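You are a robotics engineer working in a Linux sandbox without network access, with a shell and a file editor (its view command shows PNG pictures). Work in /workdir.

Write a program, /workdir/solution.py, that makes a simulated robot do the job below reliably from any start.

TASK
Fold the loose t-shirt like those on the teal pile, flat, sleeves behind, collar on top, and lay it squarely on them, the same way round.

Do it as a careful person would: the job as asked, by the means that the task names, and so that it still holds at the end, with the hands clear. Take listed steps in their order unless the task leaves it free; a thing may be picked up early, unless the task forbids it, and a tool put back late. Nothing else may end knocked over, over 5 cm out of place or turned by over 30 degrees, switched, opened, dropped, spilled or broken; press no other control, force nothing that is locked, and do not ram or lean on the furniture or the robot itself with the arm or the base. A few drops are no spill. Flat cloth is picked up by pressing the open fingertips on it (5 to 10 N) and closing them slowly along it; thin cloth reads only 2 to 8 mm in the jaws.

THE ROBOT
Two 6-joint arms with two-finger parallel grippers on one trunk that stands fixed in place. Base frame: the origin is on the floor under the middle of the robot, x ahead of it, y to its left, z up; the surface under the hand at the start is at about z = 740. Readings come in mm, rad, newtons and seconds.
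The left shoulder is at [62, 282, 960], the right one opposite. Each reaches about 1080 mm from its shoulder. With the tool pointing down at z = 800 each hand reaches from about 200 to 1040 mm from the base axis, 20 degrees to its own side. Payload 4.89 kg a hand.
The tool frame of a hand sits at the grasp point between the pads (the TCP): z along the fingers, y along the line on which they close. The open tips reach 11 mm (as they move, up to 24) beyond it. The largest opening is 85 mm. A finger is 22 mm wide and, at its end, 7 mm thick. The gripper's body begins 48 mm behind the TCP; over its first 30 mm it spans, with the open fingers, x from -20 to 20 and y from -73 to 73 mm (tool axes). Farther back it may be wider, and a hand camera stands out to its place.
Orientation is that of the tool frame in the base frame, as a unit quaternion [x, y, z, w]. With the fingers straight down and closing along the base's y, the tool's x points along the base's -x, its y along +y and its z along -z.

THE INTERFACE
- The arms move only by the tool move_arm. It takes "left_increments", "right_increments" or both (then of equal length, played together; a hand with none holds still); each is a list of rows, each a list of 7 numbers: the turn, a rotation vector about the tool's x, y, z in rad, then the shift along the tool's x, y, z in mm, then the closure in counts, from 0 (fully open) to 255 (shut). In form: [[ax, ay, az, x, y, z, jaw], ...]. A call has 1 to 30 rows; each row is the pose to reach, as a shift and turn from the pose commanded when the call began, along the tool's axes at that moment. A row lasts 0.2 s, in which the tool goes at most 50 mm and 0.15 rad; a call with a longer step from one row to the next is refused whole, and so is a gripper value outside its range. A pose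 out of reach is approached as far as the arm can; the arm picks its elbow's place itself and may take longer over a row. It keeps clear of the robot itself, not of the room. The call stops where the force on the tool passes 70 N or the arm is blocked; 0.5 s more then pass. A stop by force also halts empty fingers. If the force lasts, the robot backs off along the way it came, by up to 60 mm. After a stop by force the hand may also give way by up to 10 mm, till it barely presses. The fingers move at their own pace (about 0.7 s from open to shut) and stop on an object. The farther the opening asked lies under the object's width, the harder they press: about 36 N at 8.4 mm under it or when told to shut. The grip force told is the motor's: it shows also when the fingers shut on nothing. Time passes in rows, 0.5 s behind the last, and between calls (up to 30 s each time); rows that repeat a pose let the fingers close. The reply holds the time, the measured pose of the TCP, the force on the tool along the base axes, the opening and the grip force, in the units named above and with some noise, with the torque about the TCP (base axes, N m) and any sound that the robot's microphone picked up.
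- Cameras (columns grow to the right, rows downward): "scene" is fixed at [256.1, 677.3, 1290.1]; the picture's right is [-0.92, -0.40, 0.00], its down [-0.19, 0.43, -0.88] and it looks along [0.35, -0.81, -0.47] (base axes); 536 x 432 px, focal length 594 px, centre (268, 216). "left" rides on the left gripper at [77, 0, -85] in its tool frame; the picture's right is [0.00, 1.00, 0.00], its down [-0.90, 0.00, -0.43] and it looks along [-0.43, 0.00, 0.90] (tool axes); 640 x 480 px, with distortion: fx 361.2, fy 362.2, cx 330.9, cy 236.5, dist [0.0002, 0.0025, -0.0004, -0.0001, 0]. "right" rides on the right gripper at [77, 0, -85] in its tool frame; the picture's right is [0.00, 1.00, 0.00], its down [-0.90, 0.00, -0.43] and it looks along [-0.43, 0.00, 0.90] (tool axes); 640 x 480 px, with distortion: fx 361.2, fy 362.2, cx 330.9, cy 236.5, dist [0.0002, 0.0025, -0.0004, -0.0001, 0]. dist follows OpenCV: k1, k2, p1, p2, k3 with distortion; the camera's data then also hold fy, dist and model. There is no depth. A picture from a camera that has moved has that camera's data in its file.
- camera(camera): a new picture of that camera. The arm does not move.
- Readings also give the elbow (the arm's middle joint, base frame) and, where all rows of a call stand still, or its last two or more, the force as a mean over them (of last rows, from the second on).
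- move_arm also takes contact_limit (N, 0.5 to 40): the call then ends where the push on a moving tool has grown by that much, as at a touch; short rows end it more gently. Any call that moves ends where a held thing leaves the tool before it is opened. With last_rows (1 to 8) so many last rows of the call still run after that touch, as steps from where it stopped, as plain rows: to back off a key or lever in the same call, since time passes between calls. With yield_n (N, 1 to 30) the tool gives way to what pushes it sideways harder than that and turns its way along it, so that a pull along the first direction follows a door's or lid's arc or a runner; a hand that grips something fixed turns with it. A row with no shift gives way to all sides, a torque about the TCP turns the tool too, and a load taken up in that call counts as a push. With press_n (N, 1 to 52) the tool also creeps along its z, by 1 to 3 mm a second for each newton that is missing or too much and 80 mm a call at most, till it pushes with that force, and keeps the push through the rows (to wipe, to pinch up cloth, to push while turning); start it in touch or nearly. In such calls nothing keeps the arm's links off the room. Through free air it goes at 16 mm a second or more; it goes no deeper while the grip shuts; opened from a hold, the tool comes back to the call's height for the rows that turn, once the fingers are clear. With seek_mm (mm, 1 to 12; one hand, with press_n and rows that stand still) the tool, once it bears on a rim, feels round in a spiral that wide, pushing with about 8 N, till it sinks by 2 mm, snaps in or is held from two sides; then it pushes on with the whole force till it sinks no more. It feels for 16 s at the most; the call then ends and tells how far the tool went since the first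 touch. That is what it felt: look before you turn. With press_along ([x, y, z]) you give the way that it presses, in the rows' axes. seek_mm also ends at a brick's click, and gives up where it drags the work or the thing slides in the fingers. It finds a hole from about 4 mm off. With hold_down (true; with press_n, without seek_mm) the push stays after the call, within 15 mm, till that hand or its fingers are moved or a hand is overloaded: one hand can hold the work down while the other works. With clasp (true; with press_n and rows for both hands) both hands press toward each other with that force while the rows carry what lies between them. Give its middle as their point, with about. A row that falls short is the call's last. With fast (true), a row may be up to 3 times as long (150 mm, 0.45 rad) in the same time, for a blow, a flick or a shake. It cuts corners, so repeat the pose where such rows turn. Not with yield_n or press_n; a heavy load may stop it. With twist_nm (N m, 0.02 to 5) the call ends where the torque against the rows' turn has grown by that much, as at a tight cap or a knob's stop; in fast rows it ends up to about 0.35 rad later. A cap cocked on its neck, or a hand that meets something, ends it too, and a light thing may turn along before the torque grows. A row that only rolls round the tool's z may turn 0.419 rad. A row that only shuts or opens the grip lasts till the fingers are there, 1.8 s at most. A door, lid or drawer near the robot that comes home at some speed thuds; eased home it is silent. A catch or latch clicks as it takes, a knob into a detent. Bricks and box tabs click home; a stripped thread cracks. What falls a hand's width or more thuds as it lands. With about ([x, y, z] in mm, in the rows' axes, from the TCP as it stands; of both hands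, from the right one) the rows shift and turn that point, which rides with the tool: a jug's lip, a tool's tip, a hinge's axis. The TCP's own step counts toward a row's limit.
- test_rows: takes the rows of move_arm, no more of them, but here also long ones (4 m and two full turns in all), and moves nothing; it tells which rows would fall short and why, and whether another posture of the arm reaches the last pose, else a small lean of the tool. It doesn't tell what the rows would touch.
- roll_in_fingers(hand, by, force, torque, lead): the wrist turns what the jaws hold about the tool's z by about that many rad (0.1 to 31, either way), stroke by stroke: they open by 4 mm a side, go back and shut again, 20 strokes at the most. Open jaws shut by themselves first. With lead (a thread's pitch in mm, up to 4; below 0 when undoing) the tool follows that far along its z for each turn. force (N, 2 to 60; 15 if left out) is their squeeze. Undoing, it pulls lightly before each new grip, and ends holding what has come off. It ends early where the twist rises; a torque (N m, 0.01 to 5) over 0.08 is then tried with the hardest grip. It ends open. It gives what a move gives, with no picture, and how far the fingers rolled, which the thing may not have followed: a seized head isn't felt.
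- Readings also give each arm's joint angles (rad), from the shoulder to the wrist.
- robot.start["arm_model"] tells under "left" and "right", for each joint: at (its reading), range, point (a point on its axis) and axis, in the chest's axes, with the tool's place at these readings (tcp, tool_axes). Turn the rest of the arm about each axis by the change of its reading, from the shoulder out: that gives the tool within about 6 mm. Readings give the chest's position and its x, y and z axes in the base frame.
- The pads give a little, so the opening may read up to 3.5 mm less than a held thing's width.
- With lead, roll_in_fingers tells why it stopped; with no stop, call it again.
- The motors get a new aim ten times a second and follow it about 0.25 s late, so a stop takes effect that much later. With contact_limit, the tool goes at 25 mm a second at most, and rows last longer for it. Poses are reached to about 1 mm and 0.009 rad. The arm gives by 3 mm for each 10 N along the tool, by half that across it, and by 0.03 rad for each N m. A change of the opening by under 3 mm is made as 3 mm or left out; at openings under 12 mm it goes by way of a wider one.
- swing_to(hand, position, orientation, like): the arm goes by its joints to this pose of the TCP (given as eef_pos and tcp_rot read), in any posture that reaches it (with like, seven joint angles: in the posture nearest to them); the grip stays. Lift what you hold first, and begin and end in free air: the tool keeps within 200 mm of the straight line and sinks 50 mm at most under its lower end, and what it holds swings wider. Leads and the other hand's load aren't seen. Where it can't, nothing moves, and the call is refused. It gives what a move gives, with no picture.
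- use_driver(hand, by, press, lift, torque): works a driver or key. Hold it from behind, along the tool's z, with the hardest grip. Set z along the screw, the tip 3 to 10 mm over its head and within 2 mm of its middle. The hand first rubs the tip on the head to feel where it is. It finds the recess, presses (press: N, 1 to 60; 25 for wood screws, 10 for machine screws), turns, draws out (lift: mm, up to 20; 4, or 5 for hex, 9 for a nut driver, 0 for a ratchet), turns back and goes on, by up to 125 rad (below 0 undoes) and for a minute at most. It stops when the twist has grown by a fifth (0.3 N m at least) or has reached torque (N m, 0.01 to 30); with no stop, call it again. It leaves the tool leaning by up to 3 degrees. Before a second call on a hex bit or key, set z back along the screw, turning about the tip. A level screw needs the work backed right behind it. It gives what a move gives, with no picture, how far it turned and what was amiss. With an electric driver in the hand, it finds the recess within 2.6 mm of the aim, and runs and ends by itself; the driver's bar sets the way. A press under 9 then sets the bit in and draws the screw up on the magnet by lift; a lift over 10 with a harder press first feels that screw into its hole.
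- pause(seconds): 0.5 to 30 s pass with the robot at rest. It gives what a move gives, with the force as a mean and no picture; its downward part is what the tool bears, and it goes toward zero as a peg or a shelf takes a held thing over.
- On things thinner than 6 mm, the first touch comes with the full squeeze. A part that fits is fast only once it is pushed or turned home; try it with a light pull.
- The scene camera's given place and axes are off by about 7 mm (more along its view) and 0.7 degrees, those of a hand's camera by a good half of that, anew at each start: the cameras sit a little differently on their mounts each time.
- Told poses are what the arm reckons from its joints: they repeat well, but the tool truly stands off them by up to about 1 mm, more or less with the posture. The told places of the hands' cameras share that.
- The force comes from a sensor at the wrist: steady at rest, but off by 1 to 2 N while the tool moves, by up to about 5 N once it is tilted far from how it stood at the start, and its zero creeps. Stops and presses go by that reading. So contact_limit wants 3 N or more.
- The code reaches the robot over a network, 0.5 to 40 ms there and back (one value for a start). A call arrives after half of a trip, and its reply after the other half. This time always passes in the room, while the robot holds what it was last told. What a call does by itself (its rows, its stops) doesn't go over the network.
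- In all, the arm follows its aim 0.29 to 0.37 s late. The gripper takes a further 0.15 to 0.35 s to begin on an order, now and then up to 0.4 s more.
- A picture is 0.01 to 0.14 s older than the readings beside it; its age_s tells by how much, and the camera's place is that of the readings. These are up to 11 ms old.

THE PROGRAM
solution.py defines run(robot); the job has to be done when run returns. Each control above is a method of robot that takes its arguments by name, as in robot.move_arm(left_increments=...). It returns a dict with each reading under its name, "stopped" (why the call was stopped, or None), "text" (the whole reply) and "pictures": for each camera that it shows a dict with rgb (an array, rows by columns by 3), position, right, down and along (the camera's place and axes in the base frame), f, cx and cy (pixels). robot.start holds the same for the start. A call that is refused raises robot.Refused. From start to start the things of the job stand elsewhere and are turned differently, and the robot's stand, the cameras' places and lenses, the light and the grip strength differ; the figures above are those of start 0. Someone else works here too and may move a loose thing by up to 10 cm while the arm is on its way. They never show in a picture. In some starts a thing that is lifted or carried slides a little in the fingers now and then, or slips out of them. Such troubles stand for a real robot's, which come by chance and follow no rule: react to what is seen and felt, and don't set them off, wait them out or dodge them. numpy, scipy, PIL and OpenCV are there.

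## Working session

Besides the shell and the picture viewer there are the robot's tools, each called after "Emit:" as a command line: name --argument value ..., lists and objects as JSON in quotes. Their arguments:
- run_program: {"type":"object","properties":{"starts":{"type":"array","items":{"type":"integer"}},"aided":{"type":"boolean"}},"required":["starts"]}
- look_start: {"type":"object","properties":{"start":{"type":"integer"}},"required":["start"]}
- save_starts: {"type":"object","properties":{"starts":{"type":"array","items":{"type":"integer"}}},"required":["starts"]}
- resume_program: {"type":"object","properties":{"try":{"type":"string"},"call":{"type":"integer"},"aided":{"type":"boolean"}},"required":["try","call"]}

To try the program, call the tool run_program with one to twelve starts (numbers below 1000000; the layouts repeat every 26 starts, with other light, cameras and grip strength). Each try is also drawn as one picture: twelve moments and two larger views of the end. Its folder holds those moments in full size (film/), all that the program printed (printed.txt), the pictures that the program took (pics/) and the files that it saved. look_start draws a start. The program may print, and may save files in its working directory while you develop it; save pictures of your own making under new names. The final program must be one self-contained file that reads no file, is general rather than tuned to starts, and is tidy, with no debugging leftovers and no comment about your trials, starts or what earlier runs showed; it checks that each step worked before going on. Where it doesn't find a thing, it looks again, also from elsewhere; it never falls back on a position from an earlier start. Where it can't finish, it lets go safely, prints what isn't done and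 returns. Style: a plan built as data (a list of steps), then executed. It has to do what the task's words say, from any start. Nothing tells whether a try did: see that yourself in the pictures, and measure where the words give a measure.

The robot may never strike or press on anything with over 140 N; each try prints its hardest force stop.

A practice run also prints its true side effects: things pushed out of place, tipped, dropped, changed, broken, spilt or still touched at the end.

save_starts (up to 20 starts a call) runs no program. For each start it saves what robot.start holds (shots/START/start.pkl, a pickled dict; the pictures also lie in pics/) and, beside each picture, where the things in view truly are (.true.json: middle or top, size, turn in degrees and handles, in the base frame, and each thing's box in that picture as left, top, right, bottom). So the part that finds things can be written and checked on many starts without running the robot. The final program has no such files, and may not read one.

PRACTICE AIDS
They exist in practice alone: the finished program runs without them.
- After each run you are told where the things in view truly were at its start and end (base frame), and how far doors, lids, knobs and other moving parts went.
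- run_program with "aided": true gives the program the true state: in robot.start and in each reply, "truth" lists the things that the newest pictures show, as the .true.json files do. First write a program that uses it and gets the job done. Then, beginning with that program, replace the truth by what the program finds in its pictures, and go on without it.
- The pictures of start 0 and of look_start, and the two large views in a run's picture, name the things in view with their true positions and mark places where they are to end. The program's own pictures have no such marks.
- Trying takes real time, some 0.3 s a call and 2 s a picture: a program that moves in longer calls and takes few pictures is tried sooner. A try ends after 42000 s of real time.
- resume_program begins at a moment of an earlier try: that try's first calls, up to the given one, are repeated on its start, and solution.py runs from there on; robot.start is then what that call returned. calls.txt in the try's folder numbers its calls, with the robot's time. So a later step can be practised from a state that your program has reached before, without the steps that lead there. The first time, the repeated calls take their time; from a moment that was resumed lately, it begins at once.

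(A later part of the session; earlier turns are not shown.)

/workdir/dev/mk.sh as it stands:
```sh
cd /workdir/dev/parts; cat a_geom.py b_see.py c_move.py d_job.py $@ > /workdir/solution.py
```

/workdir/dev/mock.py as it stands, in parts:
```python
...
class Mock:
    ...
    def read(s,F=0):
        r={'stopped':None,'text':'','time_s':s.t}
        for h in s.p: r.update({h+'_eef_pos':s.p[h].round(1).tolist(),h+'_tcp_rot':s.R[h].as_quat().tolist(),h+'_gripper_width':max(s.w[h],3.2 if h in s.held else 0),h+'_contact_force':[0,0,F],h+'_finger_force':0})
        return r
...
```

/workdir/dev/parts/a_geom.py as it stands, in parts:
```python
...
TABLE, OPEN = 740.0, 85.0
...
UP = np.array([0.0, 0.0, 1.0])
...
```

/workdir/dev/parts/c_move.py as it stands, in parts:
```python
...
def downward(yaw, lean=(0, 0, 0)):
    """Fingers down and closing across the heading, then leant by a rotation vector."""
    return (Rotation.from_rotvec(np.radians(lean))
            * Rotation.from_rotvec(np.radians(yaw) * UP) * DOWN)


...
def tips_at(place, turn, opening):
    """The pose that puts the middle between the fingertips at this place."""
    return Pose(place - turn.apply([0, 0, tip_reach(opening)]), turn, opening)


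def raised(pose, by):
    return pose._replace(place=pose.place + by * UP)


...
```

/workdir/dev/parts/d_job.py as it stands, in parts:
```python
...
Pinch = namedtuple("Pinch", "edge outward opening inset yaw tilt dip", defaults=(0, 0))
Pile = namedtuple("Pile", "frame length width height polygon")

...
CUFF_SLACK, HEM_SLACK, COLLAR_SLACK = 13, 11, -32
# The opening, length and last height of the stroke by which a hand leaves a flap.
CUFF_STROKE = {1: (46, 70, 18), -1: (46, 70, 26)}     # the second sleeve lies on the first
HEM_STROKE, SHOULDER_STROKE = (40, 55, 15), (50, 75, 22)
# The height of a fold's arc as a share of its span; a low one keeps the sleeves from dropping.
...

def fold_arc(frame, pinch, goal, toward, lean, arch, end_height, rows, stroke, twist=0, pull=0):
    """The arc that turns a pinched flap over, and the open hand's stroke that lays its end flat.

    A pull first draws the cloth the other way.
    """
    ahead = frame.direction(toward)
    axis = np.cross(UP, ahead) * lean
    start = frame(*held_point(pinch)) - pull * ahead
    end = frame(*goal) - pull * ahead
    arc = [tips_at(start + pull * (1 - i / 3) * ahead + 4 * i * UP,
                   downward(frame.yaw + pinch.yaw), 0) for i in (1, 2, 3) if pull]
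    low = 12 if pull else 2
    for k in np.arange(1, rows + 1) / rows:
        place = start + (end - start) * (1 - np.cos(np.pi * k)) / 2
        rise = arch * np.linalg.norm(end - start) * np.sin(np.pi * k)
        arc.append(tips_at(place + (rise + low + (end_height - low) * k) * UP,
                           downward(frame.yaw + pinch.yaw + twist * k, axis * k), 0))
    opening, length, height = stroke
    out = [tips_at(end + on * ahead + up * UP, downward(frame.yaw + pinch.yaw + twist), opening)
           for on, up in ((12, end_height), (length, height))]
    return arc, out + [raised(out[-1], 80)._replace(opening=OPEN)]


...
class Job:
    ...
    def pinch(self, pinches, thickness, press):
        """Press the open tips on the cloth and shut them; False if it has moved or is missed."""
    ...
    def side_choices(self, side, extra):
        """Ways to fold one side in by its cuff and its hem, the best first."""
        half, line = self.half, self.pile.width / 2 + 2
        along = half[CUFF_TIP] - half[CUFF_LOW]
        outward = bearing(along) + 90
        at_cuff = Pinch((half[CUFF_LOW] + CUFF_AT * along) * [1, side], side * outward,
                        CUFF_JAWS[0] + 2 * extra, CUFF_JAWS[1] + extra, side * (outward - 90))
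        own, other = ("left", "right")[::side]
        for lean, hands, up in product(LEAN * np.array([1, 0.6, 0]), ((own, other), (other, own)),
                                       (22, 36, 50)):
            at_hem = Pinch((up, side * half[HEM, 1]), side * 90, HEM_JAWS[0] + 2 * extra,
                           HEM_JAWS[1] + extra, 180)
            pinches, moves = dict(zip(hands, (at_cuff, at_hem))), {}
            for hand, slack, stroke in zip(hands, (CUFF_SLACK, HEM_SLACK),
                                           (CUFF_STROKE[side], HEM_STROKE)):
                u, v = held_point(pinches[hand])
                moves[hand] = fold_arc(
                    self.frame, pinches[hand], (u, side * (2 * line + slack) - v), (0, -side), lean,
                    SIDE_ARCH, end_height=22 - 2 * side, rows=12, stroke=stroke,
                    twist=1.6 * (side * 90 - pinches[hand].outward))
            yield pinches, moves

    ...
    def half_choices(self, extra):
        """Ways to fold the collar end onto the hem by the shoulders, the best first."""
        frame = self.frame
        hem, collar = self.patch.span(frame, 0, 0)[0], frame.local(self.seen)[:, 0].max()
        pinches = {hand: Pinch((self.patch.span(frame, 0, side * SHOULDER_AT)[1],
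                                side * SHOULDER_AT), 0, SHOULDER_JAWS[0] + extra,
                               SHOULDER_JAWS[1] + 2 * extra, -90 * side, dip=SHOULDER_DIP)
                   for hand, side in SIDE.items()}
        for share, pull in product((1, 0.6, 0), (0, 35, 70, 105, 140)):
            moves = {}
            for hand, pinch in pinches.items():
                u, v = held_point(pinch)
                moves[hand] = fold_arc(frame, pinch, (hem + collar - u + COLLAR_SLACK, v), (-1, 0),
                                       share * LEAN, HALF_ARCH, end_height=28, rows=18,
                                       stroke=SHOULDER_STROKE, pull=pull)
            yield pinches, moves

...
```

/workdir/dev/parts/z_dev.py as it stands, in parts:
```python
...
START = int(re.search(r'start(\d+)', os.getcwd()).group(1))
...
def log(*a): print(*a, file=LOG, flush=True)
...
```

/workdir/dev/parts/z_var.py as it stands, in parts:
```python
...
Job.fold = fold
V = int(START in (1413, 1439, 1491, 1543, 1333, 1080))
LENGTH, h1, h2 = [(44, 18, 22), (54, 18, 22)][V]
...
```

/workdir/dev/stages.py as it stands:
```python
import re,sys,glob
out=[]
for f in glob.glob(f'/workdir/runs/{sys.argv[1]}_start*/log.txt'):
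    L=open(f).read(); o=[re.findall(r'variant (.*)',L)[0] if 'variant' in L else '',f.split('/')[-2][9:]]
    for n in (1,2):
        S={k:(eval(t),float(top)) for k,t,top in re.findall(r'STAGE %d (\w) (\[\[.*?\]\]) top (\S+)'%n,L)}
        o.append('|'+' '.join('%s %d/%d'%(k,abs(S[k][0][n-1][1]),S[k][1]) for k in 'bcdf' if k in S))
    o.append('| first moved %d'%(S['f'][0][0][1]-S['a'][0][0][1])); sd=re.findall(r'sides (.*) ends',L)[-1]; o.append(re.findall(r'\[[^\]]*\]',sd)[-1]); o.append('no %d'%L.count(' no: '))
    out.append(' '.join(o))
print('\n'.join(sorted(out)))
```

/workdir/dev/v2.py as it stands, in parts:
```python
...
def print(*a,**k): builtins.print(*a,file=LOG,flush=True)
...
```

View /workdir/dev/t.png

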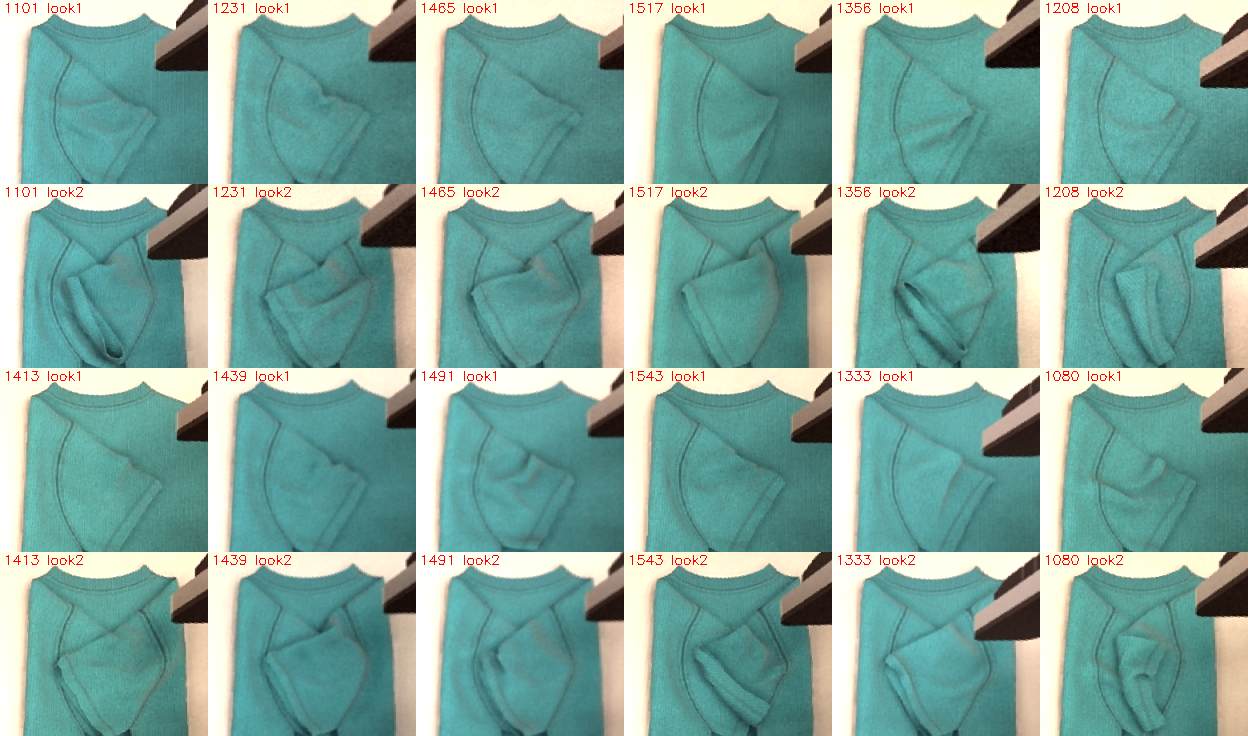

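```bash
cd /workdir; python3 - <<'E'
p='dev/parts/d_job.py'; s=open(p).read()
def rep(a,b):
    global s
    assert s.count(a)==1,a
    s=s.replace(a,b)
rep('''# The opening, length and last height of the stroke by which a hand leaves a flap.
CUFF_STROKE = {1: (46, 70, 18), -1: (46, 70, 26)}     # the second sleeve lies on the first
HEM_STROKE, SHOULDER_STROKE = (40, 55, 15), (50, 75, 22)''','''# How the hand leaves each flap; the right side's lie on those of the left.
CUFF_STROKE = {1: Stroke(46, 70, 20, 18), -1: Stroke(46, 70, 24, 31)}
HEM_STROKE = {1: Stroke(40, 55, 20, 15), -1: Stroke(40, 55, 24, 15)}
SHOULDER_STROKE = Stroke(50, 75, 28, 22)''')
rep('''Pile = namedtuple(''','''# The open hand's stroke over a flap that it has let go, with its first and its last height.
Stroke = namedtuple("Stroke", "opening length first last")
Pile = namedtuple(''')
rep('lean, arch, end_height, rows, stroke,','lean, arch, rows, stroke,')
rep('(end_height - low)','(stroke.first - low)')
rep('''    opening, length, height = stroke
    out = [tips_at(end + on * ahead + up * UP, downward(frame.yaw + pinch.yaw + twist), opening)
           for on, up in ((12, end_height), (length, height))]
    return arc, out + [raised(out[-1], 80)._replace(opening=OPEN)]''','''    upright = downward(frame.yaw + pinch.yaw + twist)
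    return arc, [tips_at(end + on * ahead + up * UP, upright, stroke.opening) for on, up in (
        (12, stroke.first), (stroke.length, stroke.last), (stroke.length, stroke.last + 80))]''')
rep('(CUFF_STROKE[side], HEM_STROKE)):','(CUFF_STROKE[side], HEM_STROKE[side])):')
rep('SIDE_ARCH, end_height=22 - 2 * side, rows=12,','SIDE_ARCH, rows=12,')
rep('''HALF_ARCH, end_height=28, rows=18,
                                       stroke=SHOULDER_STROKE, pull=pull)''','''HALF_ARCH, rows=18, stroke=SHOULDER_STROKE,
                                       pull=pull)''')
open(p,'w').write(s)
p='dev/parts/z_var.py'; s=open(p).read(); s=s[:s.index('V = int(')]
s+='''V = int(START in (1413, 1439, 1231, 1333, 1080, 902))
CUFF_STROKE[-1] = [Stroke(46, 70, 24, 33), Stroke(46, 70, 32, 29)][V]
log('variant', *CUFF_STROKE[-1][2:])
'''
open(p,'w').write(s)
E
sh dev/mk.sh z_dev.py; python3 dev/mock.py 3 2>&1 | tail -1; sh dev/mk.sh z_dev.py z_var.py
```

```text
3 t=158 [-143. -105.] [123. 104.] []
```

Emit:
run_program --starts '[1101,1465,1543,1356,1208,1143,1413,1439,1231,1333,1080,902]' --aided true

```text
start 1101: the program ran to its end; ended at 58 s after 63 calls; force stops 0; side effects: none; picture: runs/032_start1101/film.png
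truly, at the start (base frame, mm): teal t-shirt middle [623.0, 97.0, 742.0], its own corners (two of the hem, then the upper outer ends) [[332.0, -31.0, 742.0], [404.0, 327.0, 742.0], [801.0, 341.0, 743.0], [694.0, -197.0, 743.0]], the middle of its top edge [842.0, 53.0, 742.0], 100% lying open; folded teal t-shirt middle [579.0, -391.0, 771.0], turned -85.0 degrees; folded teal t-shirt middle [591.0, -382.0, 750.0], turned -87.0 degrees
truly, at the end (base frame, mm): teal t-shirt middle [617.0, 100.0, 746.0], its own corners (two of the hem, then the upper outer ends) [[363.0, 116.0, 758.0], [377.0, 186.0, 758.0], [718.0, 15.0, 746.0], [751.0, 132.0, 758.0]], the middle of its top edge [839.0, 55.0, 742.0], 54% lying open

start 1465: the program ran to its end; ended at 60 s after 63 calls; force stops 0; side effects: none; picture: runs/032_start1465/film.png
truly, at the start (base frame, mm): teal t-shirt middle [623.0, 97.0, 742.0], its own corners (two of the hem, then the upper outer ends) [[332.0, -31.0, 742.0], [404.0, 327.0, 742.0], [801.0, 342.0, 743.0], [694.0, -196.0, 743.0]], the middle of its top edge [842.0, 54.0, 742.0], 100% lying open; folded teal t-shirt middle [579.0, -390.0, 771.0], turned -85.0 degrees; folded teal t-shirt middle [592.0, -382.0, 750.0], turned -87.0 degrees; square tray middle [771.0, 755.0, 751.0], turned -90.0 degrees
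truly, at the end (base frame, mm): teal t-shirt middle [616.0, 101.0, 746.0], its own corners (two of the hem, then the upper outer ends) [[363.0, 123.0, 757.0], [376.0, 186.0, 758.0], [714.0, 10.0, 753.0], [746.0, 139.0, 757.0]], the middle of its top edge [837.0, 56.0, 742.0], 54% lying open

start 1543: the program ran to its end; ended at 63 s after 63 calls; force stops 0; side effects: none; picture: runs/032_start1543/film.png
truly, at the start (base frame, mm): teal t-shirt middle [623.0, 97.0, 742.0], its own corners (two of the hem, then the upper outer ends) [[332.0, -31.0, 742.0], [404.0, 327.0, 742.0], [801.0, 341.0, 743.0], [694.0, -197.0, 743.0]], the middle of its top edge [842.0, 53.0, 742.0], 100% lying open; folded teal t-shirt middle [579.0, -391.0, 771.0], turned -85.0 degrees; folded teal t-shirt middle [591.0, -382.0, 750.0], turned -87.0 degrees
truly, at the end (base frame, mm): teal t-shirt middle [618.0, 100.0, 747.0], its own corners (two of the hem, then the upper outer ends) [[362.0, 115.0, 759.0], [377.0, 188.0, 758.0], [722.0, 15.0, 749.0], [751.0, 129.0, 751.0]], the middle of its top edge [840.0, 55.0, 742.0], 54% lying open

start 1356: the program ran to its end; ended at 61 s after 60 calls; force stops 0; side effects: none; picture: runs/032_start1356/film.png
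truly, at the start (base frame, mm): teal t-shirt middle [490.0, 95.0, 742.0], its own corners (two of the hem, then the upper outer ends) [[239.0, -99.0, 742.0], [222.0, 265.0, 742.0], [604.0, 376.0, 743.0], [630.0, -173.0, 743.0]], the middle of its top edge [714.0, 106.0, 742.0], 100% lying open; folded teal t-shirt middle [380.0, -396.0, 771.0], turned -83.0 degrees; folded teal t-shirt middle [392.0, -386.0, 750.0], turned -86.0 degrees
truly, at the end (base frame, mm): teal t-shirt middle [482.0, 92.0, 747.0], its own corners (two of the hem, then the upper outer ends) [[232.0, 49.0, 758.0], [229.0, 119.0, 757.0], [608.0, 44.0, 745.0], [606.0, 154.0, 758.0]], the middle of its top edge [708.0, 107.0, 742.0], 53% lying open

start 1208: the program ran to its end; ended at 55 s after 60 calls; force stops 0; side effects: none; picture: runs/032_start1208/film.png
truly, at the start (base frame, mm): teal t-shirt middle [595.0, 33.0, 742.0], its own corners (two of the hem, then the upper outer ends) [[336.0, -150.0, 742.0], [335.0, 215.0, 742.0], [721.0, 308.0, 743.0], [723.0, -241.0, 743.0]], the middle of its top edge [819.0, 34.0, 742.0], 100% lying open; folded teal t-shirt middle [534.0, -488.0, 771.0], turned -60.0 degrees; folded teal t-shirt middle [540.0, -480.0, 750.0], turned -62.0 degrees
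truly, at the end (base frame, mm): teal t-shirt middle [589.0, 33.0, 747.0], its own corners (two of the hem, then the upper outer ends) [[336.0, -5.0, 758.0], [337.0, 71.0, 758.0], [708.0, -25.0, 746.0], [717.0, 92.0, 754.0]], the middle of its top edge [815.0, 34.0, 742.0], 54% lying open

start 1143: the program ran to its end; ended at 56 s after 60 calls; force stops 0; side effects: none; picture: runs/032_start1143/film.png
truly, at the start (base frame, mm): teal t-shirt middle [507.0, -14.0, 742.0], its own corners (two of the hem, then the upper outer ends) [[276.0, -232.0, 742.0], [224.0, 129.0, 742.0], [593.0, 276.0, 743.0], [672.0, -267.0, 743.0]], the middle of its top edge [729.0, 19.0, 742.0], 100% lying open; folded teal t-shirt middle [403.0, -457.0, 771.0], turned -90.0 degrees; folded teal t-shirt middle [412.0, -453.0, 750.0], turned -92.0 degrees
truly, at the end (base frame, mm): teal t-shirt middle [502.0, -13.0, 747.0], its own corners (two of the hem, then the upper outer ends) [[256.0, -92.0, 758.0], [246.0, -10.0, 758.0], [631.0, -50.0, 754.0], [616.0, 60.0, 759.0]], the middle of its top edge [726.0, 17.0, 742.0], 55% lying open; folded teal t-shirt middle [403.0, -457.0, 771.0], turned -90.0 degrees; folded teal t-shirt middle [412.0, -453.0, 750.0], turned -92.0 degrees

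start 1413: the program ran to its end; ended at 58 s after 63 calls; force stops 0; side effects: none; picture: runs/032_start1413/film.png
truly, at the start (base frame, mm): teal t-shirt middle [623.0, 97.0, 742.0], its own corners (two of the hem, then the upper outer ends) [[332.0, -31.0, 742.0], [404.0, 327.0, 742.0], [801.0, 341.0, 743.0], [694.0, -197.0, 743.0]], the middle of its top edge [842.0, 53.0, 742.0], 100% lying open; folded teal t-shirt middle [579.0, -391.0, 771.0], turned -85.0 degrees; folded teal t-shirt middle [591.0, -382.0, 750.0], turned -87.0 degrees
truly, at the end (base frame, mm): teal t-shirt middle [618.0, 99.0, 747.0], its own corners (two of the hem, then the upper outer ends) [[364.0, 110.0, 757.0], [376.0, 189.0, 759.0], [727.0, 16.0, 746.0], [754.0, 133.0, 752.0]], the middle of its top edge [840.0, 56.0, 742.0], 54% lying open

start 1439: the program ran to its end; ended at 57 s after 63 calls; force stops 0; side effects: none; picture: runs/032_start1439/film.png
truly, at the start (base frame, mm): teal t-shirt middle [623.0, 97.0, 742.0], its own corners (two of the hem, then the upper outer ends) [[332.0, -31.0, 742.0], [404.0, 327.0, 742.0], [801.0, 342.0, 743.0], [694.0, -196.0, 743.0]], the middle of its top edge [842.0, 54.0, 742.0], 100% lying open; folded teal t-shirt middle [579.0, -390.0, 771.0], turned -85.0 degrees; folded teal t-shirt middle [592.0, -382.0, 750.0], turned -87.0 degrees
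truly, at the end (base frame, mm): teal t-shirt middle [617.0, 98.0, 747.0], its own corners (two of the hem, then the upper outer ends) [[361.0, 117.0, 758.0], [377.0, 186.0, 758.0], [725.0, 14.0, 749.0], [745.0, 135.0, 760.0]], the middle of its top edge [838.0, 50.0, 742.0], 54% lying open

start 1231: the program ran to its end; ended at 59 s after 63 calls; force stops 0; side effects: none; picture: runs/032_start1231/film.png
truly, at the start (base frame, mm): teal t-shirt middle [623.0, 97.0, 742.0], its own corners (two of the hem, then the upper outer ends) [[332.0, -31.0, 742.0], [404.0, 327.0, 742.0], [801.0, 341.0, 743.0], [694.0, -197.0, 743.0]], the middle of its top edge [842.0, 53.0, 742.0], 100% lying open; folded teal t-shirt middle [579.0, -391.0, 771.0], turned -85.0 degrees; folded teal t-shirt middle [591.0, -382.0, 750.0], turned -87.0 degrees
truly, at the end (base frame, mm): teal t-shirt middle [616.0, 96.0, 747.0], its own corners (two of the hem, then the upper outer ends) [[362.0, 115.0, 758.0], [376.0, 184.0, 758.0], [727.0, 19.0, 745.0], [743.0, 129.0, 755.0]], the middle of its top edge [839.0, 53.0, 742.0], 53% lying open

start 1333: the program ran to its end; ended at 60 s after 60 calls; force stops 0; side effects: none; picture: runs/032_start1333/film.png
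truly, at the start (base frame, mm): teal t-shirt middle [613.0, -5.0, 742.0], its own corners (two of the hem, then the upper outer ends) [[355.0, -189.0, 742.0], [352.0, 176.0, 743.0], [738.0, 271.0, 743.0], [742.0, -278.0, 743.0]], the middle of its top edge [837.0, -3.0, 742.0], 100% lying open; folded teal t-shirt middle [439.0, -443.0, 771.0], turned -106.0 degrees; folded teal t-shirt middle [449.0, -444.0, 750.0], turned -109.0 degrees
truly, at the end (base frame, mm): teal t-shirt middle [607.0, -5.0, 746.0], its own corners (two of the hem, then the upper outer ends) [[353.0, -40.0, 758.0], [354.0, 28.0, 758.0], [728.0, -68.0, 748.0], [730.0, 56.0, 756.0]], the middle of its top edge [832.0, -6.0, 742.0], 55% lying open

start 1080: the program ran to its end; ended at 58 s after 60 calls; force stops 0; side effects: none; picture: runs/032_start1080/film.png
truly, at the start (base frame, mm): teal t-shirt middle [517.0, 92.0, 742.0], its own corners (two of the hem, then the upper outer ends) [[241.0, -65.0, 742.0], [276.0, 298.0, 742.0], [670.0, 353.0, 743.0], [617.0, -193.0, 743.0]], the middle of its top edge [740.0, 71.0, 742.0], 100% lying open; folded teal t-shirt middle [476.0, -411.0, 771.0], turned -78.0 degrees; folded teal t-shirt middle [487.0, -398.0, 750.0], turned -81.0 degrees
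truly, at the end (base frame, mm): teal t-shirt middle [510.0, 94.0, 746.0], its own corners (two of the hem, then the upper outer ends) [[253.0, 82.0, 758.0], [263.0, 159.0, 758.0], [620.0, 25.0, 755.0], [630.0, 142.0, 757.0]], the middle of its top edge [734.0, 68.0, 742.0], 55% lying open

start 902: the program ran to its end; ended at 56 s after 60 calls; force stops 0; side effects: none; picture: runs/032_start902/film.png
truly, at the start (base frame, mm): teal t-shirt middle [555.0, 44.0, 742.0], its own corners (two of the hem, then the upper outer ends) [[270.0, -96.0, 742.0], [327.0, 264.0, 742.0], [723.0, 295.0, 743.0], [637.0, -247.0, 743.0]], the middle of its top edge [776.0, 9.0, 742.0], 100% lying open; folded teal t-shirt middle [523.0, -460.0, 771.0], turned -110.0 degrees; folded teal t-shirt middle [533.0, -459.0, 750.0], turned -112.0 degrees
truly, at the end (base frame, mm): teal t-shirt middle [551.0, 45.0, 748.0], its own corners (two of the hem, then the upper outer ends) [[294.0, 52.0, 758.0], [306.0, 123.0, 758.0], [665.0, -29.0, 756.0], [689.0, 67.0, 759.0]], the middle of its top edge [773.0, 8.0, 742.0], 54% lying open
```

```bash
cd /workdir; python3 dev/stages.py 032; python3 - <<'E'
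import cv2,numpy as np
rows=[]
for S in ((1101,1465,1543,1356,1208,1143),(1413,1439,1231,1333,1080,902)):
  for k in (2,):
    r=[]
    for s in S:
        im=cv2.imread(f'runs/032_start{s}/look{k}.png')[10:240,30:290]; im=cv2.resize(im,None,fx=.8,fy=.8,interpolation=cv2.INTER_AREA)
        g=im.astype('f4'); im=np.clip((g-g.mean((0,1)))*1.3+g.mean((0,1))+15,0,255).astype('u1'); cv2.putText(im,f'{s} look{k}',(3,12),0,.45,(0,0,255),1); r.append(im)
    rows.append(np.hstack(r))
cv2.imwrite('dev/t.png',np.vstack(rows))
E
```

```text
24 33 1101 |b 25/31 c 23/34 d 25/31 f 61/18 |b 21/39 c 44/38 d 46/35 f 51/36 | first moved 0 [-92.   92.5] no 3
24 33 1143 |b 14/32 c 17/34 d 21/33 f 49/33 |b 13/36 c 22/42 d 23/42 f 51/28 | first moved -1 [-95.4  93.8] no 0
24 33 1208 |b 23/32 c 36/37 d 44/27 f 54/21 |b 23/36 c 26/43 d 25/42 f 52/27 | first moved 0 [-96.3  91.2] no 0
24 33 1356 |b 16/31 c 35/31 d 40/27 f 56/26 |b 20/39 c 41/35 d 43/32 f 47/32 | first moved -1 [-98.6  81.4] no 0
24 33 1465 |b 23/32 c 36/35 d 47/38 f 64/19 |b 25/36 c 30/31 d 32/31 f 58/24 | first moved 0 [-93.6  89.5] no 3
24 33 1543 |b 13/32 c 30/31 d 32/31 f 56/34 |b 28/35 c 43/39 d 44/38 f 51/30 | first moved 0 [-92.5  90.6] no 3
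32 29 1080 |b 19/37 c 27/29 d 44/37 f 55/21 |b 23/43 c 27/34 d 29/30 f 56/26 | first moved 0 [-97.2  97.9] no 0
32 29 1231 |b 27/38 c 37/36 d 42/29 f 52/27 |b 24/42 c 38/39 d 42/38 f 51/32 | first moved 0 [-94.7  80.9] no 3
32 29 1333 |b 21/33 c 32/34 d 32/34 f 58/24 |b 18/42 c 39/35 d 51/33 f 56/33 | first moved 0 [-91.3  93.2] no 0
32 29 1413 |b 14/32 c 23/32 d 26/31 f 57/27 |b 28/42 c 33/41 d 33/41 f 57/39 | first moved 0 [-92.7  91.8] no 3
32 29 1439 |b 21/35 c 32/35 d 36/31 f 58/34 |b 20/45 c 35/38 d 35/38 f 58/32 | first moved 1 [-93.8  92.3] no 3
32 29 902 |b 18/31 c 30/34 d 35/27 f 55/33 |b 24/43 c 31/38 d 31/38 f 40/37 | first moved 4 [-91.9  88.1] no 0
```

View /workdir/dev/t.png

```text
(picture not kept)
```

```bash
cd /workdir; sed -i 's/Stroke(46, 70, 24, 31)/Stroke(46, 70, 25, 32)/' dev/parts/d_job.py; sh dev/mk.sh z_dev.py; python3 dev/mock.py 3,13 2>&1 | tail -3; sh dev/mk.sh; awk 'length>100' solution.py; diff dev/sol_028.py solution.py; python3 -c "print([next(s for s in range(1560,1600) if s%26==l) for l in (9,10,11,12,13,14,15,16,17,18,19,25)])"
```

```text
3 t=158 [-142. -105.] [124. 104.] []
Stopped: the shirt does not lie squarely on the pile. Not done: check that it lies squarely
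13 t=159 [-144. -103.] [121. 104.] []
451a452,453
> # The open hand's stroke over a flap that it has let go, with its first and its last height.
> Stroke = namedtuple("Stroke", "opening length first last")
458,459c460,463
< # The opening, length and last height of the stroke by which a hand leaves a flap.
< CUFF_STROKE, HEM_STROKE, SHOULDER_STROKE = (46, 70, 18), (40, 55, 15), (50, 75, 22)
---
> # How the hand leaves each flap; the right side's lie on those of the left.
> CUFF_STROKE = {1: Stroke(46, 70, 20, 18), -1: Stroke(46, 70, 25, 32)}
> HEM_STROKE = {1: Stroke(40, 55, 20, 15), -1: Stroke(40, 55, 24, 15)}
> SHOULDER_STROKE = Stroke(50, 75, 28, 22)
469c473
< SPRING = 26                          # from the shut fingers to the crease that they let go
---
> SPRING = 29                          # from the shut fingers to the crease that they let go
507c511
< def fold_arc(frame, pinch, goal, toward, lean, arch, end_height, rows, stroke, twist=0, pull=0):
---
> def fold_arc(frame, pinch, goal, toward, lean, arch, rows, stroke, twist=0, pull=0):
522c526
<         arc.append(tips_at(place + (rise + low + (end_height - low) * k) * UP,
---
>         arc.append(tips_at(place + (rise + low + (stroke.first - low) * k) * UP,
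524,527c528,530
<     opening, length, height = stroke
<     out = [tips_at(end + on * ahead + up * UP, downward(frame.yaw + pinch.yaw + twist), opening)
<            for on, up in ((12, end_height), (length, height))]
<     return arc, out + [raised(out[-1], 80)._replace(opening=OPEN)]
---
>     upright = downward(frame.yaw + pinch.yaw + twist)
>     return arc, [tips_at(end + on * ahead + up * UP, upright, stroke.opening) for on, up in (
>         (12, stroke.first), (stroke.length, stroke.last), (stroke.length, stroke.last + 80))]
751c754
<                                            (CUFF_STROKE, HEM_STROKE)):
---
>                                            (CUFF_STROKE[side], HEM_STROKE[side])):
755c758
<                     SIDE_ARCH, end_height=22 - 2 * side, rows=12, stroke=stroke,
---
>                     SIDE_ARCH, rows=12, stroke=stroke,
781,782c784,785
<                                        share * LEAN, HALF_ARCH, end_height=28, rows=18,
<                                        stroke=SHOULDER_STROKE, pull=pull)
---
>                                        share * LEAN, HALF_ARCH, rows=18, stroke=SHOULDER_STROKE,
>                                        pull=pull)
[1569, 1570, 1571, 1572, 1573, 1574, 1575, 1576, 1577, 1578, 1579, 1585]
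```

```bash
cd /workdir && ls && wc -l solution.py && python3 -c "import ast;ast.parse(open('solution.py').read())" && ls runs 2>/dev/null | tail -5
```

```text
dev
pics
runs
shots
solution.py
start0
930 solution.py
032_start1413
032_start1439
032_start1465
032_start1543
032_start902
```

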